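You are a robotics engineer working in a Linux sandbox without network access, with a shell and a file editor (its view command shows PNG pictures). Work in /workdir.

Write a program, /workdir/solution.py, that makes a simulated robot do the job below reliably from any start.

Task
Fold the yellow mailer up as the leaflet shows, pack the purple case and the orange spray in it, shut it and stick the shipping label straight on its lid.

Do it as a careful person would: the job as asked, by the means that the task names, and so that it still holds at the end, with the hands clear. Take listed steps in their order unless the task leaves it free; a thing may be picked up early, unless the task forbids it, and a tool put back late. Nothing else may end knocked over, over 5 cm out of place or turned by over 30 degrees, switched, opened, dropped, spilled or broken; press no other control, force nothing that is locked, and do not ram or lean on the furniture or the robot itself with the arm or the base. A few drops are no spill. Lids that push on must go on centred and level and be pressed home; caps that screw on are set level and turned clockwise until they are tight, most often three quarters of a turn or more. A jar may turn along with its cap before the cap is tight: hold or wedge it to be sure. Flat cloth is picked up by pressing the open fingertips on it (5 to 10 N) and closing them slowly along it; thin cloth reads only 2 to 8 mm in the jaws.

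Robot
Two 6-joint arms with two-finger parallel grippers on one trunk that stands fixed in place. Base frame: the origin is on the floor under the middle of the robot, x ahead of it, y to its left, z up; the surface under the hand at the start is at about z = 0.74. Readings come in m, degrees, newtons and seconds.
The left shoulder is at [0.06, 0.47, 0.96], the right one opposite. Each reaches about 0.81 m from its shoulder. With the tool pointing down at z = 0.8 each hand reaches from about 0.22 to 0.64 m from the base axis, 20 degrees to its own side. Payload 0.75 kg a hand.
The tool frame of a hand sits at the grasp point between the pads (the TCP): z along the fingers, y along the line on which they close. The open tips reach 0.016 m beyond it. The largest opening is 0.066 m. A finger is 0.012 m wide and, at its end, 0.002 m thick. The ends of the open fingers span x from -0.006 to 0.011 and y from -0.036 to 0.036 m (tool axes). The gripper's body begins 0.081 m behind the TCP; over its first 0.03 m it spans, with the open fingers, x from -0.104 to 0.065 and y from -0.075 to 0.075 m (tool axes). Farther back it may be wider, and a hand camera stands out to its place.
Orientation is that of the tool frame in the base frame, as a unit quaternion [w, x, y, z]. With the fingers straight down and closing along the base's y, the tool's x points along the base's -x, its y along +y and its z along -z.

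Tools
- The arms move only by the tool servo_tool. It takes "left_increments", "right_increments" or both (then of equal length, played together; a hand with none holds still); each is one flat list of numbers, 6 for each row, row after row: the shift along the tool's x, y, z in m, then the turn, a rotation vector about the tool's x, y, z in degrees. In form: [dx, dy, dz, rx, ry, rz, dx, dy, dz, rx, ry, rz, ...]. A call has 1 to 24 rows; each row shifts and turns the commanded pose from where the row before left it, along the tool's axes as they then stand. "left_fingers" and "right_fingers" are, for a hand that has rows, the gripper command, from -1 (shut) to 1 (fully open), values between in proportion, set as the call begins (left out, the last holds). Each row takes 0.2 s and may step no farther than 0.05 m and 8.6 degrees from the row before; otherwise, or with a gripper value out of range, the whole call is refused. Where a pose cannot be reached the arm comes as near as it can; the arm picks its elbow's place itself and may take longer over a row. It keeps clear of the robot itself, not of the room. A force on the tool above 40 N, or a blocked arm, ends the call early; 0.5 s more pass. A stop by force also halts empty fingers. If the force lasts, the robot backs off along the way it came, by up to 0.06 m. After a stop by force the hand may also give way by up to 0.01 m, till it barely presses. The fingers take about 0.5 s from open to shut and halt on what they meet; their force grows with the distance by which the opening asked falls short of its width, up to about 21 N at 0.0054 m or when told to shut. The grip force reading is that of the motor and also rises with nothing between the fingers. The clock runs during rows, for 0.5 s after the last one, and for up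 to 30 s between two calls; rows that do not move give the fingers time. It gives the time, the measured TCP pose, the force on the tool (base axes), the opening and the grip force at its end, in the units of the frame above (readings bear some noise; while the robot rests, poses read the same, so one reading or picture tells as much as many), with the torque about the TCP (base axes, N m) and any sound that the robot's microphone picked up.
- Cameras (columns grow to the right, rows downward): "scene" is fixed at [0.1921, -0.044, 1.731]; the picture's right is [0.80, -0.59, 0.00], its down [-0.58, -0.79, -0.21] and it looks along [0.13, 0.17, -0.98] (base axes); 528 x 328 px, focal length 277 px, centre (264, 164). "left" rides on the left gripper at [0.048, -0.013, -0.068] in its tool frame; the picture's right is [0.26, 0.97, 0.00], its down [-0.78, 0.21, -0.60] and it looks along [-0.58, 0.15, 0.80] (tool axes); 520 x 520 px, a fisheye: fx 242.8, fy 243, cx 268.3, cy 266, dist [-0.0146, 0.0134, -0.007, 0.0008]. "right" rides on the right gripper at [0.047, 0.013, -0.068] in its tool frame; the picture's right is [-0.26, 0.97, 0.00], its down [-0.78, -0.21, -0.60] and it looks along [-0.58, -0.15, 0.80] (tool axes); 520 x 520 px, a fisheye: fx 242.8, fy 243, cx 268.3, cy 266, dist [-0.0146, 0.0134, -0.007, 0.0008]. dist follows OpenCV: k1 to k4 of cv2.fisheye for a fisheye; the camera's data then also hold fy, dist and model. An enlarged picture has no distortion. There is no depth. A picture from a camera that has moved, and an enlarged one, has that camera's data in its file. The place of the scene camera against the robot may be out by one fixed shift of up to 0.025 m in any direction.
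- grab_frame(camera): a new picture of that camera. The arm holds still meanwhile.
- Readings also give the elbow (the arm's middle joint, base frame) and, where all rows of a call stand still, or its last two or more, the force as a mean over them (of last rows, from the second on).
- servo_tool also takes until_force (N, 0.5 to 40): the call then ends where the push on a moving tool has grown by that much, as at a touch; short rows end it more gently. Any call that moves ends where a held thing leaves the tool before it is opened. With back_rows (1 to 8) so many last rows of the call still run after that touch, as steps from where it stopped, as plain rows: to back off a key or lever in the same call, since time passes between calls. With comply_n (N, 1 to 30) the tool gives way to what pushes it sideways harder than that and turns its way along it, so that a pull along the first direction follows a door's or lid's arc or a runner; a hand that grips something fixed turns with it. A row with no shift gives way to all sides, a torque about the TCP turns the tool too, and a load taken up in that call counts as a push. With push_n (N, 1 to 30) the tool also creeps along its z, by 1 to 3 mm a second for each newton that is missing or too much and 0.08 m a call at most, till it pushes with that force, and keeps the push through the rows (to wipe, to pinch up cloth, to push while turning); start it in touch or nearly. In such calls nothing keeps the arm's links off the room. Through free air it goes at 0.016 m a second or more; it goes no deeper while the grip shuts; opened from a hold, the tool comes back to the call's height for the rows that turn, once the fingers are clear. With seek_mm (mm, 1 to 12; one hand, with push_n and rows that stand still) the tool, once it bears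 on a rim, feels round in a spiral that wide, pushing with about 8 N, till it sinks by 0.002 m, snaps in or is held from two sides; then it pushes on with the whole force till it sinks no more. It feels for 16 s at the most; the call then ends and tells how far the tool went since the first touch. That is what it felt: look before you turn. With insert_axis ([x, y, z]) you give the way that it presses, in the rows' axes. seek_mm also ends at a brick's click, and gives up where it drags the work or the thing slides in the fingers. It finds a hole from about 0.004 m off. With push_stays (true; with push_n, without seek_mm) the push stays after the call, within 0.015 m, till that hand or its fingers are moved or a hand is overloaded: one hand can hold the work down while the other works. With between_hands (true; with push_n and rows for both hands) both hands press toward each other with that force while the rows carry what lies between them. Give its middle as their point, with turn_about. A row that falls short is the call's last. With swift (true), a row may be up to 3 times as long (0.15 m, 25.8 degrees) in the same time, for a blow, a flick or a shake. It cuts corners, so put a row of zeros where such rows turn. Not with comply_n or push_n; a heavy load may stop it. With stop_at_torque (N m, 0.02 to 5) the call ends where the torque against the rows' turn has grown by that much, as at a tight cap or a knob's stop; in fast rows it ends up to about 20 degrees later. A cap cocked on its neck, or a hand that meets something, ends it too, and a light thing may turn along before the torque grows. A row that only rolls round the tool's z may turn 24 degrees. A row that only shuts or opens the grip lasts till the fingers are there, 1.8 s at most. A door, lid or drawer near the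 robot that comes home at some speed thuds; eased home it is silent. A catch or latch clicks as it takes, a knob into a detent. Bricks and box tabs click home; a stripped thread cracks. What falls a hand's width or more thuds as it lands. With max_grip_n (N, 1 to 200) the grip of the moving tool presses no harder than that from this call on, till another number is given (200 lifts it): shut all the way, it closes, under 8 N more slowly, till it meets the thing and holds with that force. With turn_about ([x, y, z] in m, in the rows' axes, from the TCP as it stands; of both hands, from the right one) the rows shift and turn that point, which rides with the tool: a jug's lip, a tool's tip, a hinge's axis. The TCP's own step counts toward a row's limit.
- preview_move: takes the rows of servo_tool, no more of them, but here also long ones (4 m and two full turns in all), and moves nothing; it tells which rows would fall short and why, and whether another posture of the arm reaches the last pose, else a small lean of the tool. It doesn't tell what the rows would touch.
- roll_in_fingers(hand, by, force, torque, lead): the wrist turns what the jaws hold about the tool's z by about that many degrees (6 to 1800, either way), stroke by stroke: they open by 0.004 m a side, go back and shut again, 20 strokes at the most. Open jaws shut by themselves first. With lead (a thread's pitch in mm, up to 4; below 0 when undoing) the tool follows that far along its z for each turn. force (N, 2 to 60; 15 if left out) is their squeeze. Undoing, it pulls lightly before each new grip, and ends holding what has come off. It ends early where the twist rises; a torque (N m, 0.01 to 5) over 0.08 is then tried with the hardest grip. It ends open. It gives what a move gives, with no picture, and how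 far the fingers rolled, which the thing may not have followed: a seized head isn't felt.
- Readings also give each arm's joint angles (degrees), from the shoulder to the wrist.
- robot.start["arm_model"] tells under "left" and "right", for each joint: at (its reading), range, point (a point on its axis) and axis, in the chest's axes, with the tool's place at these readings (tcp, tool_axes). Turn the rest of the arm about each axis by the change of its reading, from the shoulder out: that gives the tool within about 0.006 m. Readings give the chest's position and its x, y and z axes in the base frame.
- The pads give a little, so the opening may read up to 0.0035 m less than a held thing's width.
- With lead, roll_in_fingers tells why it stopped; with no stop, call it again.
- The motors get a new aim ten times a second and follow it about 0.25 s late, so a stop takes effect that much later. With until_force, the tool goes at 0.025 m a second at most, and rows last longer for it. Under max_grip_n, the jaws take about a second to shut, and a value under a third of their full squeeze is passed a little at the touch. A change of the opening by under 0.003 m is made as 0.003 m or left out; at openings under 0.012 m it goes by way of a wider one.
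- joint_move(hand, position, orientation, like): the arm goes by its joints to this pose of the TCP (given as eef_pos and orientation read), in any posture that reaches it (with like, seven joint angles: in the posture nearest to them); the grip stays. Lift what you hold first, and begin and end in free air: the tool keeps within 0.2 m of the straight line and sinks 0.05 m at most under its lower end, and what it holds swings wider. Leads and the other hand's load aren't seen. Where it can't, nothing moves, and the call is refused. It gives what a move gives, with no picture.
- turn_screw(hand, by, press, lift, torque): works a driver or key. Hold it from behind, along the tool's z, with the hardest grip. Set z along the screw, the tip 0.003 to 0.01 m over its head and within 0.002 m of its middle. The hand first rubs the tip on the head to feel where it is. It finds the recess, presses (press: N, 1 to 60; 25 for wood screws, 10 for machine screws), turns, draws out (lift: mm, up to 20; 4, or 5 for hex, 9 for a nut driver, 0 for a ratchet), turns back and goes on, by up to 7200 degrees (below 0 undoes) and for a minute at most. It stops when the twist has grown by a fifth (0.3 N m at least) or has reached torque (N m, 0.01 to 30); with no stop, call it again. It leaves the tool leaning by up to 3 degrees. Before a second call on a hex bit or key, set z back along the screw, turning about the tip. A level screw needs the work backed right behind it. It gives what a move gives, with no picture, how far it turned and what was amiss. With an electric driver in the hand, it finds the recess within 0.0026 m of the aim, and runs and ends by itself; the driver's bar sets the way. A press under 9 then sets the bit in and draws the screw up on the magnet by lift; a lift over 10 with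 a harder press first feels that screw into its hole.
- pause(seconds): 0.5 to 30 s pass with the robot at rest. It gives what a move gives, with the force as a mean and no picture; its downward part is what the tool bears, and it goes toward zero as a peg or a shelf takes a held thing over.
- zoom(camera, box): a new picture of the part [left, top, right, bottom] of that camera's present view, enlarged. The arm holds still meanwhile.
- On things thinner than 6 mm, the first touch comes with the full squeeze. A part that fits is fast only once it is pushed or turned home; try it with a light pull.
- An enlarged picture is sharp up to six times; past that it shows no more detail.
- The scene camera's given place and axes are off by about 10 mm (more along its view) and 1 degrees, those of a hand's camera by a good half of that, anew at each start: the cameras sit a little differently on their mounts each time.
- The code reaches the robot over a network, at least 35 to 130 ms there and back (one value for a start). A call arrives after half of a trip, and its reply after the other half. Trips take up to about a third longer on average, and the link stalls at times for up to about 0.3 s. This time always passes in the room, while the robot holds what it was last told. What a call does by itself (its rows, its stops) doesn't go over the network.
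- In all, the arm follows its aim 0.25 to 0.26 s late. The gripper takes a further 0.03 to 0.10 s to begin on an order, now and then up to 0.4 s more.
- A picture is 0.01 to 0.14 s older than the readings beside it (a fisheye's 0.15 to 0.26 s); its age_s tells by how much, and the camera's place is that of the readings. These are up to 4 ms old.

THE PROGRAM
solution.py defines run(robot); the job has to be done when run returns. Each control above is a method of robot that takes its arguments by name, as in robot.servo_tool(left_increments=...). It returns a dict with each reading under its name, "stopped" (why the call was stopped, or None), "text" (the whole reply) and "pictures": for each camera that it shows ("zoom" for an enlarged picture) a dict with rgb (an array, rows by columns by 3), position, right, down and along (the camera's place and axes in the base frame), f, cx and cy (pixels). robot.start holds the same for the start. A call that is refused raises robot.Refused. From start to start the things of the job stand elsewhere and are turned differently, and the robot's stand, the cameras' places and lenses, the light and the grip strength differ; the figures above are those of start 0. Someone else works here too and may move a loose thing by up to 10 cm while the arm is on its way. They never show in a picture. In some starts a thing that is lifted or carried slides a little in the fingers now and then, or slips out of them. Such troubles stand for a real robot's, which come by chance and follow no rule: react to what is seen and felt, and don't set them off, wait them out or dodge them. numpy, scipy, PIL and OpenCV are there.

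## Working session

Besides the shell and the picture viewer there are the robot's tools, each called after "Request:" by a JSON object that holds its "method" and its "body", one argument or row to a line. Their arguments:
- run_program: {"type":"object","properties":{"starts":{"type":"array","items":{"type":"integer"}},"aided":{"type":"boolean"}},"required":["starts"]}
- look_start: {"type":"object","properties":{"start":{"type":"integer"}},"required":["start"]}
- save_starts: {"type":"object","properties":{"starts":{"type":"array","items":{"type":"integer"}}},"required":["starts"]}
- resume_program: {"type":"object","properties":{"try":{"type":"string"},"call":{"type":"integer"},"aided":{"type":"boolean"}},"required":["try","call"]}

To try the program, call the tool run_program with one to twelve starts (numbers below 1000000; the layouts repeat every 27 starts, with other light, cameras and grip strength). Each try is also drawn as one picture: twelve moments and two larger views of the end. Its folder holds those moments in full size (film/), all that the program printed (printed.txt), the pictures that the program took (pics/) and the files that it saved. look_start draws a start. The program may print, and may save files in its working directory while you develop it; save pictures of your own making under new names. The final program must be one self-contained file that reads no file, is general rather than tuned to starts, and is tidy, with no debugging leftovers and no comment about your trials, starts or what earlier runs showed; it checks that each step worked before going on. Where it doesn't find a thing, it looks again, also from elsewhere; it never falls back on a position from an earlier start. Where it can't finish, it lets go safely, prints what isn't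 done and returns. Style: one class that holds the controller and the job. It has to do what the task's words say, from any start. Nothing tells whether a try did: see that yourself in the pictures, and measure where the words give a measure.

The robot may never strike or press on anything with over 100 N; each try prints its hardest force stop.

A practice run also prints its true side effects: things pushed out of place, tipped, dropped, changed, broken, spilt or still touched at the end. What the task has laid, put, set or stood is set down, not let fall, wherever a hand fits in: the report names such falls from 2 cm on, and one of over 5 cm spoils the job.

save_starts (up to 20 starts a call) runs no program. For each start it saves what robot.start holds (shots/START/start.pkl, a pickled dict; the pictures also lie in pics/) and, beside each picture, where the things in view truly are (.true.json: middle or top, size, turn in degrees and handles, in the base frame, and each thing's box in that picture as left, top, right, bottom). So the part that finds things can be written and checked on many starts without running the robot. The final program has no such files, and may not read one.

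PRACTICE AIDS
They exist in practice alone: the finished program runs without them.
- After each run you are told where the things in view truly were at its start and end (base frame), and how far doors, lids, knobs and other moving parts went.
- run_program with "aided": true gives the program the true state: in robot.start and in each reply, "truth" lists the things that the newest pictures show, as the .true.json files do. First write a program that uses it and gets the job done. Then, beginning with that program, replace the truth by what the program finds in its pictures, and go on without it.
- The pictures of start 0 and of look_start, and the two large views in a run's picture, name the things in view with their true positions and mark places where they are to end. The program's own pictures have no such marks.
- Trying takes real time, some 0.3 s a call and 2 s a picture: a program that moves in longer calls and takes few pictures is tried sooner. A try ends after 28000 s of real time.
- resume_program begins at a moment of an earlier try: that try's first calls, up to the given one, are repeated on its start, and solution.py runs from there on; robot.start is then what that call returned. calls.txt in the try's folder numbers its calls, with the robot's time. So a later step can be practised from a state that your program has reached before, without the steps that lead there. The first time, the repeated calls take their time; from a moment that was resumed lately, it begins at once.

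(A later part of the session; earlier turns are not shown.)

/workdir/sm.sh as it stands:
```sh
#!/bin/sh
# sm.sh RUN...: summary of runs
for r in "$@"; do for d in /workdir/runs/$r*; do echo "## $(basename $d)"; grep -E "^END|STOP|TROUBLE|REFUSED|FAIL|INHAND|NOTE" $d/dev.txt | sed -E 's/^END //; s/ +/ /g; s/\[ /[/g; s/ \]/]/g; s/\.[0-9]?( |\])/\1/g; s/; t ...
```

```bash
cd /workdir; sed -n 271,510p src/4_fold.py
```

```text
            self.travel(LEFT, pinch(first, 150), opening=60)
            self.move(LEFT, pinch(first), free=True)
            self.grip(LEFT, 0)
            self.move(LEFT, *map(pinch, np.linspace(first, limit, 9)))
            self.wait(4)
            self.move(LEFT, *map(pinch, np.linspace(limit, -28, 5)))
            self.grip(LEFT, 44)
            self.move(LEFT, pinch(-28, 150))
            self.travel(LEFT, self.at((40, 200, 130), aim(-95, 45)))
            self.leave_wall()
            self.look({"back": 84, "lid": -27, "tuck": 0, (RIGHT, "back ear"): -8})
            if self.fold("lid") < -20:
                return
        raise RuntimeError("the lid does not lean back")

    # ------------------------------------------------------------------ ears

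    def turn_ear(self, wall):
        """Pinch a left ear from above and turn it far round its crease; its wall is still loose."""
        ear = LEFT, wall + " ear"
        sign, dips, roll = (1, (54, 75), 0) if wall == "back" else (-1, (80, 90), 180)

        def pinch(angle, short=0):
            folds = {wall: np.interp(angle - first, [0, 50], [self.fold(wall), 93]), ear: angle}
            axes = ry(sign * (90 - folds[wall])) @ aim(sign * angle - 90, np.interp(angle, [10, 48], dips), roll)
            tip, axes = self.at(self.on(ear, sign * 92, 121, folds), axes)
            return tip - short * axes[:, 2], axes

        for _ in range(3):
            first = self.fold(ear)
            self.travel(LEFT, pinch(first, 90), opening=32)
            self.move(LEFT, pinch(first), step=15, free=True)
            self.grip(LEFT, 0)
            if self.holds_card(LEFT):
                self.move(LEFT, *map(pinch, np.linspace(first, 140, 24)))
                self.wait(12)
                self.move(LEFT, *map(pinch, np.linspace(132, 87, 7)))
            folded = self.holds_card(LEFT)
            self.grip(LEFT, 24)
            self.back_off(LEFT, 85)
            self.move(LEFT, (self.at((-20, 190, 150), LEVEL)[0], self.aimed(LEFT)[1]))
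            self.travel(LEFT, self.at((-12, 190, 130), aim(-90, 55)), opening=30)
            self.look({wall: self.fold(wall), ear: 85 if folded else first})
            if folded:
                return
        raise RuntimeError(f"the left {wall} ear was not folded")

    def fold_left_ears(self):
        self.hold_flap(-10, -130, 50)
        for wall in ("front", "back"):
            if self.fold((LEFT, wall + " ear")) < 60:
                self.turn_ear(wall)

    def sweep_ear(self, sign):
        """Sweep a right ear (-1 front, 1 back) round its crease with a fingertip; its wall is locked."""
        def tip(inward, outward, swing, dip=53, height=16):
            roll = 45 if sign < 0 else np.interp(outward, [-14, 31], [50, 0])
            return self.at((sign * (59 - inward), -85 - outward, height), aim(90 - sign * swing, dip, roll))

        swing = -15 if sign > 0 else 5
        self.move(RIGHT, tip(-34, 60, swing, 55, 70), tip(-32, 38, swing, 55), opening=0, step=18, free=True)
        self.move(RIGHT, tip(-18, 40, swing, 55), tip(12, 42, -8, 55), tip(28, 31, -5), tip(34, 8, 8),
                  tip(33, -14, 18), tip(29, -30, 24), step=8)
        self.wait(8)
        self.move(RIGHT, tip(34, 0, 15), tip(34, 25, 5), tip(40, 65, 0, 52, 55), step=12)
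        self.move(RIGHT, self.at((0, -170, 100), aim(90, 52, 10)), free=True)

    def take_left_wall(self):
        """Make sure that the left hand has the locked left wall in its fingers; gives its pose."""
        if not self.holds_wall():
            self.travel(LEFT, self.straddle(LEFT, 85, 130, 90), opening=30, roll=150)
            self.move(LEFT, self.straddle(LEFT, 85, 75, 90), self.straddle(LEFT, 85, 14, 90), step=12, free=True)
            self.grip(LEFT, 0)
        if not self.holds_wall():
            raise RuntimeError("the left wall is not in the fingers")
        return self.aimed(LEFT)

    def holds_wall(self):
        return 5 < self.opening(LEFT) < 13

    def fold_right_ears(self):
        """Fold both right ears in while the left hand presses the locked left wall down."""
        tip, axes = self.take_left_wall()
        self.move(LEFT, (tip - [0, 0, 11], axes), step=6)
        self.look({"front": 90, "back": 90, (RIGHT, "front ear"): -9, (RIGHT, "back ear"): -5})
        for sign in (1, -1):
            self.sweep_ear(sign)
        self.move(LEFT, (tip, axes), step=4)
        self.look({(RIGHT, "front ear"): 85, (RIGHT, "back ear"): 85})

    # ------------------------------------------------------------------ side walls

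    def crease_left_side(self):
        """Hold the left flap down and roll the tray over it, so that the flap springs up afterwards."""
        at, holder, front = self.at, aim(-90, 55), min(92, self.fold("front"))
        crease = np.array([0, 88, 1.5])
        handle = RIGHT, "front ear"

        def ear(roll, back=0, bent=0):
            spot = self.on(handle, -92, -115, {handle: bent}) - crease
            axes = rx(-roll) @ ry(front - 90) @ aim(90, 28 - roll / 2)
            return at(crease + rx(-roll) @ spot - back * axes[:, 2], axes)

        for roll in (53, 56, 58):
            self.move(LEFT, at((-12, 141, 70), holder), at((-12, 141, 20), holder), opening=30, free=True)
            self.move(LEFT, at((-12, 141, -2), holder), step=5)
            self.move(RIGHT, at((-10, -150, 50), aim(83, 47)), at((-40, -180, 95), aim(85, 40)), free=True)
            self.look()
            bent = min(0, self.fold(handle))
            self.move(RIGHT, ear(0, 55, bent), ear(0, 3, bent), ear(0), opening=66, step=18, free=True)
            self.grip(RIGHT, 0)
            if self.holds_card(RIGHT):
                self.move(RIGHT, *map(ear, np.linspace(5, roll, 10)))
                self.wait(6)
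                self.move(RIGHT, *map(ear, np.linspace(47, 30, 4)))
            self.move(LEFT, at((-12, 175, 50), holder), at((-12, 250, 100), holder))
            if self.holds_card(RIGHT):
                self.move(RIGHT, *map(ear, np.linspace(25, 0, 6)))
            self.grip(RIGHT, 30)
            self.move(RIGHT, ear(0, 45), at((-30, -150, 110), aim(85, 45)), free=True)
            self.look({"front": front, "back": self.fold("back"), (LEFT, "outer"): 23, handle: -9})
            if self.fold((LEFT, "outer")) > 16:
                return
        raise RuntimeError("the left flap lies too low to get under it")

    @staticmethod
    def side_axes(side, dip):
        """Jaws that straddle a side wall."""
        return ry(-15 if side == RIGHT else 0) @ aim(-side * 90, dip, side * 90)

    def under_flap(self, side, angle, dip, overlap=24, gap=0, lift=0):
        """Shut fingers under the free end of a side flap that stands at an angle."""
        y = 88 + 134 * cos(angle) - overlap * cos(dip) + (13 + gap) * sin(dip)
        z = 1.5 + 134 * sin(angle) - overlap * sin(dip) - (13 + gap) * cos(dip)
        return self.at((-4, side * y, z + lift), self.side_axes(side, dip))

    def bend_over(self, side):
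        """Bend the upright flap over the ears, opening the jaws round it."""
        def bend(angle, opening=0):
            radius = np.interp(angle, [0, 90], [38, 42])
            y, z = max(53, 86 - radius * sin(angle) + 3 * cos(angle)), 66 + radius * cos(angle) + 3 * sin(angle)
            return self.at((-4, side * y, z), self.side_axes(side, np.interp(angle, [0, 50], [62, 70])), side * opening / 2)

        self.move(side, *map(bend, (10, 20, 30, 40)), step=15)
        for opening in (16, 32, 48):
            self.move(side, bend(40, opening), opening=opening)
        self.move(side, *[bend(angle, 48) for angle in (50, 60, 70, 80, 90)], step=15)

    def straddle(self, side, y, z, dip, pad=0):
        return self.at((-4, side * y, z), self.side_axes(side, dip), side * pad)

    def pinch_side(self, side):
        """Push the inner wall down and pinch it to the outer wall."""
        self.clicks = 0
        way = (98, 48, 72), (94, 41, 76), (92, 35, 80), (92, 28, 84)
        self.move(side, *[self.straddle(side, *spot, -24) for spot in way], step=4)
        for opening, *spot in ((33, 73, 23, 87), (21, 79, 18, 91), (0, 82, 14, 92)):
            self.move(side, self.straddle(side, *spot), step=4)
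            self.grip(side, opening)
            if opening:
                self.grip(side, opening + 3)
        for name in ("outer", "top", "inner", "front ear", "back ear"):
            self.belief[FOLD[side, name]] = 90

    def rock_side(self, side):
        """Rock the pinched wall while bearing down on it, till its tabs click home."""
        def height():
            return self.in_mailer(self.pose(side)[0])[2]

        for _ in range(3):
            for dip in (80, 96) * 4:
                if self.clicks or height() < 7:
                    break
                self.move(side, self.straddle(side, 89.5 - self.opening(side) / 2, height() - 9, dip), step=3, swivel=2)
            self.move(side, self.straddle(side, 85, height() - 1, 90), swivel=2)
            if self.clicks:
                return
            self.grip(side, 16)
            self.move(side, self.straddle(side, 82, 24, 90), step=5)
            self.grip(side, 0)
        raise RuntimeError(f"the {NAME[side]} side wall did not lock")

    def close_left_side(self):
        """Raise the left flap, roll it over the ears and lock it; the right hand keeps the back upright."""
        at, holder, first = self.at, aim(86, 60), self.fold((LEFT, "outer"))
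        self.move(RIGHT, at((-12, -70, 90), holder), at((-12, -61, 22), holder), opening=16, free=True)
        self.move(RIGHT, at((-12, -61, -4), holder), step=5)
        self.travel(LEFT, at((-4, 245, 75), self.side_axes(LEFT, 40)), opening=0, roll=150)
        self.move(LEFT, self.under_flap(LEFT, first, 38, -4, 2), self.under_flap(LEFT, first, 38, 14, 2), free=True)
        self.move(LEFT, *[self.under_flap(LEFT, a, np.interp(a, [30, 90], [38, 62]), np.interp(a, [25, 45], [14, 24]))
                          for a in np.linspace(first, 92, 9)], step=15)
        self.bend_over(LEFT)
        self.move(RIGHT, at((-12, -70, 90), holder))
        self.hold_wall("back")
        self.pinch_side(LEFT)
        self.rock_side(LEFT)
        self.leave_wall()

    def close_right_side(self):
        """Lift the tray by its left wall, lower it with the right flap on the right hand, and lock that."""
        tip, axes = self.take_left_wall()
        spot, axes_in_mailer = self.in_mailer(tip), rz(-self.place[2]) @ axes
        self.belief[PLACE] = 390, max(90, self.place[1] - 40), 0

        def carried(lift):
            return self.at(spot + [0, 0, lift], axes_in_mailer, edge=0)

        def under(angle, lift=0):
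            return self.under_flap(RIGHT, angle, np.interp(angle, [20, 90], [34, 62]), np.interp(angle, [0, 30], [18, 24]), 0, lift)

        self.move(RIGHT, self.at((-20, -200, 170), aim(90, 45, -30)), self.at((-4, -290, 190), aim(90, 40, -50)), free=True)
        self.rest[LEFT] = carried(0)
        self.move(LEFT, (tip + [0, 0, 100], axes), carried(130), free=True)
        self.move(RIGHT, self.under_flap(RIGHT, 0, 34, -20, 6, 130), self.under_flap(RIGHT, 0, 34, 18, 6, 130),
                  step=15, free=True)
        shares = np.linspace(0, 1, 10)[1:]
        self.move_both([carried(130 * (1 - k)) for k in shares], [under(60 * k, 130 * (1 - k)) for k in shares],
                       step=30, swivel=8)
        self.move(RIGHT, *map(under, (68, 76, 84, 92)), step=15)
        del self.rest[LEFT]
        if not self.holds_wall():
            raise RuntimeError("the tray has slipped out of the fingers")
        self.look({(RIGHT, "outer"): 85, (RIGHT, "top"): 3, (RIGHT, "inner"): 3})
        self.bend_over(RIGHT)
        self.pinch_side(RIGHT)
        self.rock_side(RIGHT)
        self.grip(RIGHT, 28)
        self.back_off(RIGHT, 90)
        self.move(RIGHT, self.at((-20, -200, 170), aim(90, 60, -50)))
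        self.move(LEFT, carried(10))
        self.belief[PLACE] = 390, 90, 0
        self.move(LEFT, carried(10), carried(0), step=10)
        self.grip(LEFT, 28)
        self.back_off(LEFT, 90)
        for side in HANDS:
            self.park(side)
        self.look({"lid": self.fold("lid")})
```

```bash
cd /workdir; cat src/5_pack.py
```

```text
    # ------------------------------------------------------------------ packing

    @staticmethod
    def blob(mask):
        """The largest solid patch of a mask."""
        mask = cv2.morphologyEx(mask.astype(np.uint8), cv2.MORPH_OPEN, np.ones((5, 5), np.uint8))
        count, labels, stats, _ = cv2.connectedComponentsWithStats(mask)
        return labels == 1 + (stats[1:, cv2.CC_STAT_AREA].argmax() if count > 1 else 0)

    @staticmethod
    def rectangle(mask, grid):
        """Middle, direction of the long side, length and width of a patch, by lines through its sides."""
        contour = max(cv2.findContours(mask.astype(np.uint8), cv2.RETR_EXTERNAL, cv2.CHAIN_APPROX_NONE)[0], key=len)
        rim = grid[contour[:, 0, 1], contour[:, 0, 0], :2]
        middle, size, angle = cv2.minAreaRect(rim.astype(np.float32))
        direction, half = wrap(angle + 90 * (size[0] < size[1]), 180), np.sort(size)[::-1] / 2
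        for _ in range(3):
            local, rise, spread = (rim - middle) @ rz(direction)[:2, :2], 0, 1
            for axis, sign in product((0, 1), (1, -1)):
                across, lengthwise = local[:, axis], local[:, 1 - axis]
                near = (sign * across > half[axis] - 5) & (abs(lengthwise) < half[1 - axis] - 7)
                if near.sum() > 10:
                    near &= abs(across - np.median(across[near])) < 2
                    centred = lengthwise[near] - lengthwise[near].mean()
                    rise, spread = rise + (2 * axis - 1) * centred @ across[near], spread + centred @ centred
            direction += bearing(rise, spread)
        return np.array(middle), direction, *(2 * half)

    def find_case(self, view, near, reach, base):
        grid, pixels = self.plan_view(view, near, base + 13, reach)
        hue, saturation, value = (self.sample(channel, pixels) for channel in view["hsv"])
        patch = self.blob((hue > 245) & (hue < 315) & (saturation > .15) & (value > 60))
        if patch.sum() > 4000:
            middle, direction, length, width = self.rectangle(patch, grid)
            if 100 < length < 135 and 48 < width < 80:
                return middle, direction

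    def find_spray(self, view, near, reach, base):
        """The spray's middle and the direction of its cap: the grey body lies next to the orange."""
        grid, pixels = self.plan_view(view, near, base + 17, reach)
        hue, saturation, value = (self.sample(channel, pixels) for channel in view["hsv"])
        cap = grid[self.blob((hue > 8) & (hue < 33) & (saturation > .3) & (value > 110))][:, :2]
        if not 300 < len(cap) < 1800:
            return None
        directions, pose = np.arange(0, 360, 3), self.camera_pose(view)

        def colours(across):
            strip = np.array([(-behind, across, 0) for behind in range(28, 76, 4)])
            spots = np.array([strip @ rz(d).T for d in directions]) + [*cap.mean(0), base + 17]
            return np.stack([self.sample(view["rgb"][..., k].astype(float), self.project(view, pose, spots), 1)
                             for k in range(3)], -1)

        score = 0
        for across in (-1, 1):
            body, beside = colours(10 * across), colours(27 * across)
            grey = (np.ptp(body, axis=-1) < .25 * body.max(-1)) & (body.max(-1) > 80)
            score += np.sqrt((grey * np.minimum(np.linalg.norm(body - beside, axis=-1), 60)).mean(1))
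        score = sum(np.roll(score, k) for k in range(-3, 4))
        direction = directions[score.argmax()]
        return cap.mean(0) - 32 * np.array([cos(direction), sin(direction)]), direction

    def find_item(self, finder):
        """Look for an item from above the left of the mat, then from elsewhere."""
        for camera, spot, heading in ((LEFT, (40, 260, 190), 0), (SCENE, None, 0), (LEFT, (120, 330, 190), -20),
                                      (LEFT, (-60, 330, 190), 0), (LEFT, (-20, 110, 220), -90), (LEFT, (-20, -40, 220), -70)):
            near = self.at(spot or (60, 200, 0), LEVEL)[0]
            if camera == LEFT:
                self.travel(LEFT, self.at(spot, aim(heading, 85)), opening=66)
            view = self.photograph(camera, near + [[x, y, 0] for x in (-250, 250) for y in (-280, 280)])
            found = finder(view, near, 280, MAT)
            if found:
                return found
        raise RuntimeError("an item is nowhere to be seen")

    def above(self, middle, direction, height):
        """Left fingers straight down at a point, closing across a direction."""
        reach = bearing(middle[1] - 470, middle[0] - 60)
        axes = upright(reach + wrap(direction - reach, 180))
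        return np.array([*middle, MAT + height]) - 3.5 * axes[:, 0], axes

    def inside(self, middle):
        return (abs(self.in_mailer([*middle, MAT])[:2]) < (45, 65)).all()

    def pick(self, finder, width, depth, base=0):
        """Take an item, looking again from close above it; gives whether it is in the fingers."""
        def above(height):
            return self.above(middle, direction, height + floor)

        middle, direction = self.find_item(finder)
        floor = base * self.inside(middle)
        self.travel(LEFT, above(150), opening=66)
        for _ in range(6):
            self.move(LEFT, above(75), free=True)
            found = finder(self.photograph(LEFT), middle, 170, MAT + floor)
            if not found:
                return False
            settled = np.linalg.norm(found[0] - middle) < 6 and abs(wrap(found[1] - direction, 180)) < 10
            middle, direction = found
            if settled:
                break
            self.travel(LEFT, above(110))
        self.move(LEFT, above(depth + 32), free=True)
        self.move(LEFT, above(depth), step=10, free=True)
        self.grip(LEFT, 0)
        self.grip(LEFT, 0)
        if self.holds_item(width):
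            self.rest[LEFT] = above(depth)
        else:
            self.grip(LEFT, 66)
        self.move(LEFT, above(105), step=20, free=True)
        return self.holds_item(width)

    def holds_item(self, width):
        if abs(self.opening(LEFT) - width) > 5:
            self.rest.pop(LEFT, None)
        return abs(self.opening(LEFT) - width) <= 5

    def set_down(self, width, pose):
        """Lower the item in the left hand the last bit, let go of it and rise; gives whether it was still held."""
        tip, axes = pose
        self.move(LEFT, (tip + [0, 0, 13], axes), step=20, free=True)
        held = self.holds_item(width)
        if held:
            self.rest[LEFT] = pose
            self.move(LEFT, pose, step=4)
            del self.rest[LEFT]
        self.grip(LEFT, min(66, width + 14))
        self.move(LEFT, (np.r_[tip[:2], MAT + 130], axes), step=15, free=True)
        self.grip(LEFT, 66)
        return held

    def clear_room(self):
        """Move an item aside that lies where the left flap has to go."""
        items = (self.find_case, 55, 6), (self.find_spray, 34, 11)
        places = [self.find_item(finder) for finder, *_ in items]
        for number, (finder, width, depth) in enumerate(items):
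            middle, direction = places[number]
            corner = middle - abs(rz(direction)[:2, :2]) @ [56, width / 2] - [0, self.place[1]]
            if corner[0] < 460 and corner[1] < 215 and self.pick(finder, width, depth):
                spot = max((self.blank + [x, 335] for x in (60, 140, 220)),
                           key=lambda spot: np.linalg.norm(spot - places[1 - number][0]))
                self.travel(LEFT, self.above(spot, 0, 110))
                self.set_down(width, self.above(spot, 0, depth - 1))
                places[number] = spot, 0
        self.park(LEFT)
        self.look()

    def pack(self, finder, width, depth, base):
        """Set an item down in the middle of the mailer, on what lies `base` high there."""
        def over(height, shift):
            return self.at((shift[0] - 2, shift[1], height), upright(-90))

        self.look()
        for _ in range(5):
            if not self.pick(finder, width, depth, base):
                continue
            self.travel(LEFT, over(110, (0, 190)))
            if not self.holds_item(width):
                continue
            tip, axes = self.pose(LEFT)
            spot = tip + 3.5 * axes[:, 0]
            found = finder(self.photograph(LEFT), spot, 110, spot[2] - depth)
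            slid = spot[1] - found[0][1] if found else 0
            shift = 0, np.clip(slid, -40, 40) * (abs(slid) > 10)
            self.move(LEFT, over(110, shift))
            if self.holds_item(width) and self.set_down(width, over(base + depth - 1, shift)):
                found = finder(self.photograph(LEFT), self.place, 110, MAT + base)
                if found and self.inside(found[0]):
                    return
        raise RuntimeError("an item did not get into the mailer")

    def pack_case(self):
        self.pack(self.find_case, 55, 6, 3)

    def pack_spray(self):
        self.pack(self.find_spray, 34, 11, 25)

    # ------------------------------------------------------------------ the lid

    def hold(self, side, dip):
        """Press two fingertips on the top of a side wall."""
        def spot(y, z):
            return self.at((-22, side * y, z), aim(-side * 90, dip), edge=7)

        self.travel(side, spot(150, 140), opening=56)
        self.move(side, spot(85, 80), free=True)
        self.move(side, spot(85, 66), spot(91, 47), step=4)

    def unhold(self, side):
        axes = rz(-self.place[2]) @ self.aimed(side)[1]
        self.move(side, *[self.at((-22, side * y, z), axes, edge=7) for y, z in ((86, 70), (95, 90), (190, 150))])

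    @staticmethod
    def on_lid(angle, up, inward, y):
        """A point so far along the lid and inward of it, the lid being raised by an angle in all."""
        return np.array([59 + up * cos(angle) - inward * sin(angle), y, 64.5 + up * sin(angle) + inward * cos(angle)])

    def lid_angle(self):
        return self.fold("back") + self.fold("lid")

    def fold_tuck(self):
        """Bend the tuck flap half way: its spring will keep the lid shut."""
        self.park(LEFT)
        self.look({"lid": self.fold("lid"), "tuck": 0})
        self.hold(RIGHT, 55)
        lid = self.lid_angle()

        def pinch(angle, y=53):
            return self.at(self.on_lid(lid, 115 + 42 * cos(angle), 42 * sin(angle), y), ry(-lid - angle) @ aim(-90, 0, 90))

        self.travel(LEFT, pinch(0, 170), opening=44)
        self.move(LEFT, pinch(0), free=True)
        self.grip(LEFT, 0)
        self.move(LEFT, *map(pinch, np.linspace(10, 112, 11)))
        self.move(LEFT, *map(pinch, np.linspace(102, 58, 5)))
        self.grip(LEFT, 40)
        self.move(LEFT, pinch(58, 170))
        self.park(LEFT)
        self.look({"lid": lid - 90, "tuck": 53})

    def fold_wing(self, side):
        """Twist a wing in the slot of the jaws, then squeeze it against the lid to set its crease."""
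        wing = (side, "wing")

        def slot(angle, out=6):
            dip = np.interp(angle, [0, 30, 60, 85, 105], [30, 40, 42, 30, 14])
            point = self.on_lid(lid, 62 + (out - 6) * np.tan(np.radians(dip)), out * sin(angle), side * (77 + out * cos(angle)))
            return self.at(point, ry(90 - lid) @ rz(side * angle) @ aim(-side * 90, dip))

        def fork(inward, y):
            return self.at(self.on_lid(lid, 68, inward, side * y), ry(90 - lid) @ aim(-side * 90, np.interp(y, [60, 110], [20, 30])))

        lid = self.lid_angle()
        self.travel(side, slot(0, 80), opening=40)
        self.move(side, slot(0), free=True)
        self.grip(side, 6)
        self.move(side, *map(slot, np.linspace(10, 105, 11)))
        self.wait(6)
        self.move(side, *map(slot, np.linspace(96, 60, 5)))
        self.grip(side, 24)
        self.move(side, slot(60, 70))
        self.travel(side, fork(50, 150), opening=44)
        self.look({"lid": lid - 90, wing: 56})
        lid = self.lid_angle()
        self.move(side, fork(10, 145), fork(10, 108), free=True)
        self.move(side, fork(12, 92), fork(14, 78), fork(14, 64), step=5)
        self.grip(side, 36)
        self.move(side, fork(14, 23), step=6)
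        self.grip(side, 22)
        self.wait(8)
        self.grip(side, 66)
        self.move(side, fork(30, 23), step=5)
        self.move(side, fork(30, 110), fork(30, 170))
        self.park(side)
        self.unhold(-side)
        self.look({"lid": lid - 90, wing: 95, "tuck": self.fold("tuck")})

    def fold_left_wing(self):
        self.fold_wing(LEFT)

    def fold_right_wing(self):
        self.hold(LEFT, 45)
        self.fold_wing(RIGHT)

    def shut_lid(self):
        """Close the lid with one fingertip while the other bends the tuck flap in behind the front wall."""
        first, tuck, opening = self.lid_angle(), self.fold("tuck"), 46

        def fork(lid, bend, y=-42):
            """The pose, and where on the lid the upper fingertip is."""
            dip = np.interp(lid, [70, 140], [3, 40])
            fingers = ry(np.interp(lid, [70, 140], [70, -3])) @ [0, cos(dip), -sin(dip)]
            down, up, gaps = np.interp(bend, [55, 100], [25, 29]), 90, np.full(2, 1.5)
            normals = np.array([[sin(a), 0, -cos(a)] for a in (lid, lid + bend)])
            for _ in range(20):
                upper = self.on_lid(lid, up, -gaps[0], 0)
                lower = self.on_lid(lid, 115 + down * cos(bend) + gaps[1] * sin(bend), down * sin(bend) - gaps[1] * cos(bend), 0)
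                span = upper - lower
                span[1] = -(span @ fingers) / fingers[1]
                up -= opening - np.linalg.norm(span)
                axes = along(fingers, -span)
                gaps = 1.5 + 5 * abs(normals @ axes[:, 0])
            return self.at((upper + lower) / 2 + [0, y, 0], axes), up, y + span[1] / 2

        def swing(lids, bends):
            self.move(RIGHT, *[fork(lid, bend)[0] for lid, bend in zip(lids, bends)], step=12, free=True)

        _, up, y = fork(162, 112)

        def top(lid, width, rise=0):
            return self.at(self.on_lid(lid, up, -1.5, y) + [0, 0, rise], aim(90, 45), -width / 2, 8.5)

        self.hold(LEFT, 35)
        self.travel(RIGHT, fork(first - 14, tuck, -130)[0], opening=opening)
        swing([first - 14], [tuck])
        lids = np.linspace(first - 8, 100, 7)
        swing(lids, np.interp(lids, [first, 100], [tuck, 88]))
        lids = np.linspace(105, 135, 7)
        swing(lids, np.interp(lids, [100, 130], [88, 118]))
        swing([139, 143, 147, 151], [118] * 4)
        self.move(RIGHT, fork(154, 118)[0], fork(158, 116)[0], fork(162, 112)[0], step=12)
        self.unhold(LEFT)
        self.move(RIGHT, top(164, opening), step=6)
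        self.move(RIGHT, top(165, 64), opening=64, step=6)
        self.move(RIGHT, top(170, 64), top(175, 64), top(180, 64), top(180, 64, -6), step=5)
        self.wait(3)
        self.move(RIGHT, top(180, 64, 100), step=12)
        self.park(RIGHT)
        self.look({"lid": 90, "tuck": 90})
        if self.lid_angle() < 175:
            raise RuntimeError("the lid is not shut")

    # ------------------------------------------------------------------ the label

    def find_label(self, view, near, reach, height, slope=(0, 0)):
        """Middle and direction of a white patch of the label's size."""
        grid, pixels = self.plan_view(view, near, height, reach, slope)
        _, saturation, value = (self.sample(channel, pixels, 1) for channel in view["hsv"])
        white = ((saturation < .22) & (value > 125)).astype(np.uint8)
        for operation, size in ((cv2.MORPH_CLOSE, 7), (cv2.MORPH_OPEN, 15)):
            white = cv2.morphologyEx(white, operation, np.ones((size, size), np.uint8))
        count, labels = cv2.connectedComponents(white)
        for number in range(1, count):
            if (labels == number).sum() > 2600:
                middle, direction, length, width = self.rectangle(labels == number, grid)
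                if 72 < length < 88 and 43 < width < 57:
                    return middle, direction

    @staticmethod
    def label_jaws(dip):
        return along(aim(72, dip)[:, 2], [0, 0, 1])

    def locate_label(self):
        """Look for the label to the right of where the blank lay, then again from right above it."""
        def seen_from(spot):
            self.travel(RIGHT, (np.array([spot[0] - 40, spot[1] - 15, MAT + 200]), aim(20, 80)), opening=66)
            return self.find_label(self.photograph(RIGHT), spot, 170, FEEDER)

        for shift in ((0, 0), (0, 90), (-80, -40), (80, -40)):
            spot = self.blank + [110, -310] + shift
            found = seen_from(spot)
            if found and np.linalg.norm(found[0] - spot) > 30:
                found = seen_from(found[0])
            if found:
                return found
        raise RuntimeError("the label was not found")

    def peel_label(self):
        """Pinch the label's free end and lift it off the feeder."""
        def corner(x, z, dip=12, short=0):
            axes = rz(direction) @ self.label_jaws(dip)
            return [*middle, FEEDER] + rz(direction) @ [x - 30, -8, z] - axes @ [3.5, 0, short], axes

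        middle, direction = self.locate_label()
        self.travel(RIGHT, corner(0, 70, 25, 30), opening=30)
        self.move(RIGHT, corner(0, 0, 12, 45), free=True)
        self.move(RIGHT, corner(0, 0), step=12, free=True)
        self.grip(RIGHT, 0)
        self.move(RIGHT, corner(3, 12), corner(10, 35), corner(20, 70), step=5)
        self.rest[RIGHT] = self.at((-30, -26, 74), rz(-PEEL_TURN) @ self.label_jaws(20))

    def label_in_hand(self):
        """Hold the label over the lid: where on it the fingertips are, and how they are turned on it."""
        self.move(RIGHT, self.at((-30, -40, 150), self.label_jaws(12)), self.at((-30, -28, 115), self.label_jaws(12)), free=True)
        tip, axes = self.pose(RIGHT)
        spot = tip + 3.5 * axes[:, 0]
        for view in ((30, -40, 200), (10, 30, 220)):
            self.travel(LEFT, self.at(view, aim(-45, 80)), opening=66)
            found = self.find_label(self.photograph(LEFT), spot, 100, spot[2], -axes[:2, 1] / axes[2, 1])
            if found:
                middle, direction = found
                twist = wrap(bearing(axes[1, 2], axes[0, 2]) - 72 - direction)
                return (spot - [*middle, spot[2]]) @ rz(direction), twist * (abs(twist) > 4)

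    def lay_label(self):
        """Lay the label on the bare half of the lid, and hold it there while the jaws leave it."""
        at, tacker = self.at, aim(-90, 60)

        def laid(z, short=0):
            axes = rz(twist - PEEL_TURN) @ self.label_jaws(20)
            return at(grasp + [0, -18, 66 + z] - short * axes[:, 2], axes)

        self.peel_label()
        held = self.label_in_hand()
        self.travel(LEFT, at((10, 110, 170), tacker), opening=30)
        if not held:
            raise RuntimeError("the label is not to be seen in the fingers")
        grasp, twist = held
        self.move(RIGHT, laid(30), free=True)
        self.move(RIGHT, laid(8), step=4, free=True)
        self.rest.pop(RIGHT)
        self.move(LEFT, at((15, 10, 110), tacker), at((15, -12, 76), tacker, edge=8), free=True)
        self.move(LEFT, at((15, -12, 58), tacker, edge=8), step=4)
        self.grip(RIGHT, 10)
        self.move(RIGHT, laid(10, 40), step=4)
        self.move(RIGHT, laid(45, 90), laid(90, 130))
        self.move(LEFT, at((15, -12, 80), tacker, edge=8))

    def label_on_lid(self):
        """Where the label lies in the mailer's frame and how it is turned, seen from above."""
        self.travel(LEFT, self.at((20, -20, 170), aim(-70, 80)), opening=66)
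        self.look()
        found = self.find_label(self.views[1], self.place, 90, MAT + 66)
        return found and (self.in_mailer([*found[0], MAT]), wrap(found[1] - self.place[2], 180))

    def stick_label(self):
        """Lay the label on the lid, unless it lies there already, and press it on all over."""
        at, presser = self.at, upright(-90, 0, -10)
        found = self.label_on_lid()
        if not found:
            self.park(LEFT)
            self.lay_label()
        middle = found[0] if found else (0, -20)
        for x, y in ((22, 17), (22, 0), (22, -17), (-22, -17), (-22, 0), (-22, 17)):
            above, pressed = (at((middle[0] + x, middle[1] + y, z), presser) for z in (76, 58))
            self.move(LEFT, above, opening=22)
            self.move(LEFT, pressed, pressed, above, step=6)
        self.back_off(LEFT, 60)
        found = self.label_on_lid()
        self.park(LEFT)
        if not found or abs(found[1]) > 6:
            raise RuntimeError("the label is not straight on the lid")

    # ------------------------------------------------------------------ the job

    def steps(self):
        return [self.calibrate, self.clear_room, self.crease_walls, self.square_up,
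                self.raise_front, self.raise_back, self.lean_lid, self.fold_left_ears, self.crease_left_side,
                self.close_left_side, self.fold_right_ears, self.close_right_side, self.pack_case, self.pack_spray,
                self.fold_tuck, self.fold_left_wing, self.fold_right_wing, self.shut_lid, self.stick_label]

    def let_go(self):
        """Set down whatever is carried, then open and withdraw each hand by a way that it can go."""
        self.anchor()
        self.goal = {side: self.joints(side) for side in HANDS}
        for side in (RIGHT, LEFT):
            if side in self.rest:
                tip, axes = self.rest.pop(side)
                with suppress(RuntimeError):
                    self.move(side, (np.r_[tip[:2], max(tip[2], self.aimed(side)[0][2])], axes))
                    self.move(side, (tip, axes), step=8)
            with suppress(RuntimeError):
                self.grip(side, min(66, self.opening(side) + 24))
            for distance, rise in ((80, 50), (30, 90), (0, 50)):
                with suppress(RuntimeError):
                    self.back_off(side, *np.array([distance, rise]) * (self.aimed(side)[0][2] < MAT + 240))
                    break
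        for side in HANDS:
            with suppress(RuntimeError):
                self.park(side)

    def attempt(self, step):
        """Carry out a step; after a mishap, let go, look afresh and begin the step again."""
        for tries in range(3):
            try:
                if tries and self.blank is not None:
                    self.look({crease: self.fold(crease) for crease in CREASES})
                step()
                return True
            except RuntimeError as trouble:
                print(f"Trouble in '{step.__name__.replace('_', ' ')}': {trouble}.")
                self.let_go()
        return False

    def work(self):
        steps = self.steps()
        while steps and self.attempt(steps[0]):
            steps.pop(0)
        if steps:
            print("Not done:", ", ".join(step.__name__.replace("_", " ") for step in steps))
        else:
            print("The mailer is folded, packed, shut and labelled.")


def run(robot):
    MailerJob(robot).work()
```

```bash
cd /workdir; cat dev.py; sh sm.sh 083
```

```text
# ======== dev harness (not part of the final program)
import pickle, os, time, re
np.set_printoptions(precision=1,suppress=True,linewidth=200)
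SHORT={'front':'F','back':'B','lid':'lid','tuck':'tuck'}; TRUE={'front wall':'front','back wall':'back','lid':'lid','tuck flap':'tuck'}
for _s in HANDS:
    for _k,_v,_t in(('front ear','fe','front ear'),('back ear','be','back ear'),('wing','w','lid wing'),('outer','o','outer wall'),('top','t','wall top'),('inner','i','inner wall')):
        SHORT[_s,_k]=NAME[_s][0].upper()+_v; TRUE[NAME[_s]+' '+_t]=(_s,_k)
class Dev(MailerJob):
    def __init__(s,robot):
        super().__init__(robot); s.n=0; s.log=[]; s.things={t['name']:t for t in robot.start.get('truth',[])}; s.off=None; s.live={}; s.out=open('dev.txt','w'); s.stage=''
    def say(s,*a): print(*a,file=s.out,flush=True)
    def call(s,control,**kw):
        try: r=super().call(control,**kw)
        except RuntimeError as e: s.say(s.n,'REFUSED',control,e); raise
        s.n+=1; s.live={t['name']:t for t in r.get('truth',[])}; s.things.update(s.live)
        if control in('grab_frame','zoom'): s.seen={**getattr(s,'seen',{}),**s.live}
        else: s.seen={}
        s.log.append(dict(n=s.n,stage=s.stage,control=control,r={k:v for k,v in r.items() if k!='pictures'},goal=dict(s.goal),command=dict(s.command)))
        for l in r['text'].split('\n'):
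            if 'heard' in l: s.say(s.n,'HEARD',l[-60:])
        if r.get('stopped') or 'out of reach' in r['text']: s.say(s.n,'STOP',r['stopped'],*[l for l in r['text'].split('\n') if 'out of reach' in l])
        return r
    def truth(s,T):
        return {TRUE[n[14:]]:t['now'] for n,t in T.items() if n[14:] in TRUE}
    def tplace(s):
        t=s.things.get('yellow mailer')
        return None if t is None else np.array([*np.array(t['centre'][:2])*1e3,wrap(t['yaw']+90,180)])
    def play(s,tracks,openings,free):
        super().play(tracks,openings,free); s.report(tracks,free)
    def grip(s,h,o): super().grip(h,o); s.report([h],False)
    def report(s,tracks,free):
        o=f'{s.n} {s.stage}'
        for h in tracks:
            o+=f' {NAME[h][0]}{s.in_mailer(s.pose(h)[0]).round().astype(int)} e{(s.pose(h)[0]-s.aimed(h)[0]).round().astype(int)}{"f" if free else ""} F{np.round(s.reading[NAME[h]+"_ft_force"]).astype(int)} op{s.opening(h):.1f}'
        A=s.truth(s.live); old=getattr(s,'shown',{}); ch={k:v for k,v in A.items() if abs(v-old.get(k,0))>1.5}; s.shown={**old,**ch}
        if s.off is not None: o+=f' M{s.tplace()+s.off-s.place}'+(f' tilt{s.things["yellow mailer"]["tilt"]}' if s.things["yellow mailer"]["tilt"] else '')
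        s.say(re.sub(r'\[ +','[',re.sub(' +',' ',o)),*[f'{SHORT[k]}={v:.0f}' for k,v in ch.items()],)
    def learn_trail(s,h,t):
        q=s.joints(h); s.log[-1].setdefault('trail',[]).append((h,s.trail_terms(h,q),s.command[h]-q,q-s.goal[h])); super().learn_trail(h,t)
    def find_label(s,*a):
        f=super().find_label(*a); t=s.things.get('shipping label'); s.say(s.n,'LABEL',f,t and (np.array(t['centre'])*1e3,t['yaw']+90,t['tilt'])); return f
    def item(s,name,f,base):
        t=s.things.get(name); s.say(s.n,'ITEM',name[7:],*(f and (f[0].round(),round(f[1])) or ['none']),'true',*(t and ((np.array(t['centre'])*1e3).round(),t['yaw']+90,t['tilt']) or [])); return f
    def find_case(s,*a): return s.item('purple case',super().find_case(*a),a[3])
    def find_spray(s,*a): return s.item('orange spray',super().find_spray(*a),a[3])
    def rock_side(s,h):
        n=s.n; super().rock_side(h); s.say(s.n,'NOTE rocks',s.n-n-1)
    def label_in_hand(s):
        f=super().label_in_hand(); s.say(s.n,'INHAND',f); return f
    def photograph(s,camera,points=None):
        v=super().photograph(camera,points); s.log[-1]['view']={k:x for k,x in v.items() if k not in('hsv','yellow','green')}; s.log[-1]['belief']=s.belief.copy(); return v
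    def update(s,loose,still=False):
        s.log and s.log[-1].update(prior=(s.belief.copy(),s.doubt.copy(),dict(loose),still,len(s.views)))
        t=time.process_time(); ok=super().update(loose,still); A=s.truth(getattr(s,'seen',{})); P=s.tplace()
        s.log and s.log[-1].update(post=s.belief.copy(),true=(P,A))
        if still and P is not None: s.off=s.place-P
        s.say(s.n,'LOOK',s.stage,f'{s.agreement(s.belief):.2f}' if ok else 'FAIL',f'{time.process_time()-t:.1f}s',s.place,*(['err',s.place-P-(0 if still else s.off)] if P is not None else []),
              *[f'{SHORT[k]}={s.fold(k):.0f}'+(f'/{A[k]:.0f}' if k in A else '') for k in CREASES if k in loose or abs(s.fold(k)-A.get(k,s.fold(k)))>4])
        return ok
    def steps(s):
        steps=super().steps(); names=[f.__name__ for f in steps]; R=globals().get('RESUME'); first=0
        if R:
            d=pickle.load(open(f'/workdir/runs/{R[0]}/snap_{R[1]}.pkl','rb')); s.__dict__.update(d); first=names.index(R[1])
        last=names.index(globals().get('LAST') or names[-1])
        def wrapped(f):
            def g():
                s.stage=f.__name__; pickle.dump({k:v for k,v in s.__dict__.items() if k not in('robot','log','out')},open(f'snap_{s.stage}.pkl','wb')); s.say('==',s.stage,'from call',s.n)
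                try: f()
                except RuntimeError as e: s.say('TROUBLE',s.n,e); raise
                finally: s.say('END',s.stage,s.n,f"t{s.reading['clock']:.0f}",s.tplace(),*[f'{SHORT[k]}={v:.0f}' for k,v in s.truth(s.things).items() if abs(v-getattr(s,'ended',{}).get(k,0))>2.5]); s.ended=s.truth(s.things)
            g.__name__=f.__name__; return g
        return [wrapped(f) for f in steps[first:last+1]]
def run(robot):
    j=Dev(robot)
    try: j.work()
    finally: pickle.dump(j.log,open('log.pkl','wb'))
## 083_start109
calibrate 55 t97 [300 76 0];clear_room 63 t108 [300 76 0];crease_walls 97 t181 [342 79 -4] F=38 B=43;square_up 108 t205 [383 76 -1] B=39;raise_front 135 t262 [386 72 -2] Rfe=-39 F=96 Lfe=-39;raise_back 159 t315 [386 72 -2] Rbe=-10 B=86 Lbe=-10;lean_lid 179 t351 [387 70 -3] Rbe=-4 B=81 lid=-28;fold_left_ears 213 t444 [388 70 -3] F=91 Lbe=83 Lfe=84;crease_left_side 231 t473 [392 65 -4] Rfe=-11 Lo=21;249 STOP stopped in row 1 (left hand): the held thing left the tool;261 NOTE rocks 2;close_left_side 264 t528 [396 67 -4] Rbe=-1 Li=100 B=91 Lt=80 Lbe=90 Lo=90 Lfe=90;fold_right_ears 283 t581 [394 68 -4] Rfe=84 Rbe=85;308 NOTE rocks 2;close_right_side 320 t641 [389 93 0] Ro=90 Rt=80 Rfe=90 Ri=99 Rbe=90;pack_case 342 t672 [385 94 0];pack_spray 364 t701 [385 94 0];fold_tuck 383 t738 [387 94 0] tuck=55;fold_left_wing 409 t794 [389 95 -1] Lw=91;fold_right_wing 438 t853 [391 94 0] Li=91 Lt=88 Rw=93;shut_lid 457 t892 [393 93 1] lid=91 tuck=88;472 INHAND (array([-27.4, -9.3, 0]), np.float64(0.0));stick_label 499 t965 [394 91 1];

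## 083_start137
calibrate 55 t95 [300 76 0];clear_room 63 t106 [300 76 0];crease_walls 97 t178 [340 84 -3] F=38 B=43;square_up 108 t201 [374 81 -1] B=39;raise_front 135 t257 [376 79 -2] Rfe=-33 F=94 Lfe=-33;raise_back 160 t313 [376 80 -2] Rbe=-12 B=87 Lbe=-12;lean_lid 180 t351 [378 81 -2] Rbe=-3 B=82 lid=-27;fold_left_ears 214 t449 [378 81 -1] F=90 Lfe=83 Lbe=83;crease_left_side 232 t477 [383 82 -1] Rfe=-10 Lo=25;250 STOP stopped in row 1 (left hand): the held thing left the tool;264 NOTE rocks 4;close_left_side 267 t532 [384 82 0] Rbe=1 B=91 Li=101 Lt=80 Lo=90 Lfe=90 Lbe=90;fold_right_ears 286 t583 [384 81 -1] Rfe=84 Rbe=86;311 NOTE rocks 2;close_right_side 323 t648 [379 91 -1] Ro=90 Rt=80 Rfe=90 Ri=99 Rbe=90;pack_case 345 t678 [374 92 -1];pack_spray 368 t711 [374 92 -1];fold_tuck 387 t747 [375 92 -1] tuck=55;fold_left_wing 413 t804 [377 92 -1] Lw=93;fold_right_wing 442 t862 [379 91 -1] Li=91 Lt=88 Rw=96;453 STOP stopped in row 4 (right hand): the held thing left the tool;shut_lid 464 t904 [382 91 1] lid=91 tuck=88;479 INHAND (array([-28.4, -9.3, 0]), np.float64(0.0));stick_label 506 t974 [382 90 1];

## 083_start166
calibrate 55 t94 [300 76 0];clear_room 63 t104 [300 76 0];crease_walls 97 t176 [337 82 -4] F=38 B=43;square_up 108 t196 [383 80 0] B=39;raise_front 135 t253 [385 76 -1] Rfe=-39 F=96 Lfe=-39;raise_back 160 t309 [385 78 -1] Rbe=-11 B=87 Lbe=-11;lean_lid 180 t343 [386 79 -2] Rbe=-4 B=82 lid=-28;fold_left_ears 214 t436 [385 79 -2] F=91 Lfe=83 Lbe=83;crease_left_side 232 t464 [387 78 -2] Rfe=-11 Lo=24;250 STOP stopped in row 1 (left hand): the held thing left the tool;266 NOTE rocks 6;close_left_side 269 t525 [390 79 -2] Rbe=-2 B=91 Lo=90 Lfe=90 Li=101 Lt=80 Lbe=90;fold_right_ears 288 t577 [389 79 -2] Rfe=85 Rbe=86;304 STOP stopped in row 1 (right hand): the held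 thing left the tool;312 STOP stopped in row 1 (right hand): the held thing left the tool;319 NOTE rocks 2;close_right_side 331 t646 [390 91 1] Ro=90 Rt=80 Rfe=90 Ri=99 Rbe=90;pack_case 353 t678 [386 92 1];pack_spray 378 t710 [386 92 1];fold_tuck 397 t745 [388 92 1] Rt=83 Ri=96 lid=-26 tuck=55;fold_left_wing 423 t798 [390 93 1] Lw=93;fold_right_wing 452 t857 [389 92 0] Rw=95 Li=91 Lt=88;463 STOP stopped in row 4 (right hand): the held thing left the tool;shut_lid 474 t898 [392 91 2] lid=91 tuck=88;489 INHAND (array([-29.8, -8.6, 0]), np.float64(-0.0));stick_label 516 t967 [392 91 2];

## 083_start195
calibrate 55 t97 [300 126 0];clear_room 63 t107 [300 126 0];crease_walls 97 t180 [342 132 -6] B=43 F=39;square_up 109 t206 [388 128 -2] B=39;raise_front 136 t261 [392 124 -4] Rfe=-36 F=95 Lfe=-36;raise_back 160 t314 [392 125 -3] Rbe=-9 B=86 Lbe=-9;lean_lid 180 t349 [393 125 -5] Rbe=-4 B=81 lid=-27;fold_left_ears 214 t443 [393 125 -5] Lbe=84 Lfe=83;crease_left_side 232 t471 [397 122 -5] B=79 Rfe=-11 Lo=23;263 NOTE rocks 6;close_left_side 266 t534 [398 124 -5] Rbe=1 B=91 Li=100 Lt=80 Lo=90 Lbe=90 Lfe=90;fold_right_ears 285 t581 [397 124 -5] Rbe=86 Rfe=83;312 NOTE rocks 4;close_right_side 324 t653 [395 79 -1] Rbe=90 Ro=90 Rt=80 Ri=99 Rfe=90;pack_case 346 t685 [391 80 -1];pack_spray 368 t715 [391 80 -1];fold_tuck 387 t751 [392 81 -1] tuck=55;404 STOP stopped in row 1 (left hand): the held thing left the tool;fold_left_wing 416 t808 [390 85 2] Lw=96;fold_right_wing 445 t868 [393 84 3] Rw=96 Li=92 Lt=88;456 STOP stopped in row 6 (right hand): the held thing left the tool;shut_lid 467 t911 [394 84 3] lid=91 tuck=88;482 INHAND (array([-27.8, -10.3, 0]), np.float64(0.0));stick_label 509 t982 [395 83 3];

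## 083_start225
calibrate 55 t97 [300 76 0];clear_room 63 t107 [300 76 0];crease_walls 97 t177 [337 84 -4] B=43 F=39;square_up 108 t199 [385 83 -1] B=39;raise_front 135 t256 [388 79 -2] Rfe=-38 F=95 Lfe=-38;raise_back 159 t309 [388 79 -2] Rbe=-10 B=86 Lbe=-10;lean_lid 179 t343 [389 79 -3] Rbe=-4 B=82 lid=-27;fold_left_ears 213 t436 [390 78 -3] F=91 Lfe=83 Lbe=83;crease_left_side 231 t466 [393 74 -3] Rfe=-11 Lo=25 Lfe=86;249 STOP stopped in row 1 (left hand): the held thing left the tool;263 NOTE rocks 4;close_left_side 266 t525 [395 77 -2] Rbe=-1 B=91 Lo=90 Lfe=90 Li=100 Lt=80 Lbe=90;fold_right_ears 285 t572 [394 77 -2] Rbe=88 Rfe=83;310 NOTE rocks 2;close_right_side 322 t636 [392 87 0] Ro=90 Rt=80 Ri=99 Rfe=90 lid=-30;pack_case 344 t666 [388 88 0];pack_spray 366 t696 [388 88 0];fold_tuck 385 t733 [390 89 0] lid=-27 tuck=56;fold_left_wing 411 t789 [392 89 0] Lw=95;fold_right_wing 440 t849 [396 89 0] Rw=92;451 STOP stopped in row 3 (right hand): the held thing left the tool;shut_lid 462 t890 [402 86 2] lid=92 tuck=88;477 INHAND (array([-30.3, -8.5, 0]), np.float64(-0.0));stick_label 504 t961 [402 86 2];

## 083_start255
calibrate 55 t99 [300 76 0];clear_room 63 t110 [300 76 0];crease_walls 97 t185 [338 80 -4] B=43 F=39;square_up 108 t207 [379 77 -1] B=39;raise_front 135 t262 [382 74 -2] Rfe=-37 F=95 Lfe=-37;raise_back 159 t315 [383 74 -2] Rbe=-10 B=86 Lbe=-10;lean_lid 179 t351 [384 72 -3] Rbe=-4 B=81 lid=-28;fold_left_ears 213 t446 [384 72 -3] F=92 Lbe=83 Lfe=83;crease_left_side 231 t475 [389 70 -2] Rfe=-11 Lo=24;260 NOTE rocks 4;close_left_side 263 t531 [394 70 -2] B=91 Lbe=90 Lo=90 Lfe=90 Li=100 Lt=80;fold_right_ears 282 t578 [394 71 -2] Rbe=84 Rfe=83;298 STOP stopped in row 1 (right hand): the held thing left the tool;310 NOTE rocks 2;close_right_side 322 t640 [389 88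 0] Rbe=90 Ro=90 Rt=80 Ri=99 Rfe=90;pack_case 344 t673 [386 89 0];pack_spray 372 t709 [386 89 0];fold_tuck 391 t746 [388 89 0] lid=-26 tuck=55;fold_left_wing 417 t800 [390 90 -1] Lw=96;fold_right_wing 446 t861 [389 91 0] Rw=93 Li=91 Lt=88;shut_lid 465 t901 [392 92 1] lid=91 tuck=88;480 INHAND (array([-27.6, -8.3, 0]), np.float64(0.0));stick_label 507 t974 [392 91 1];
```

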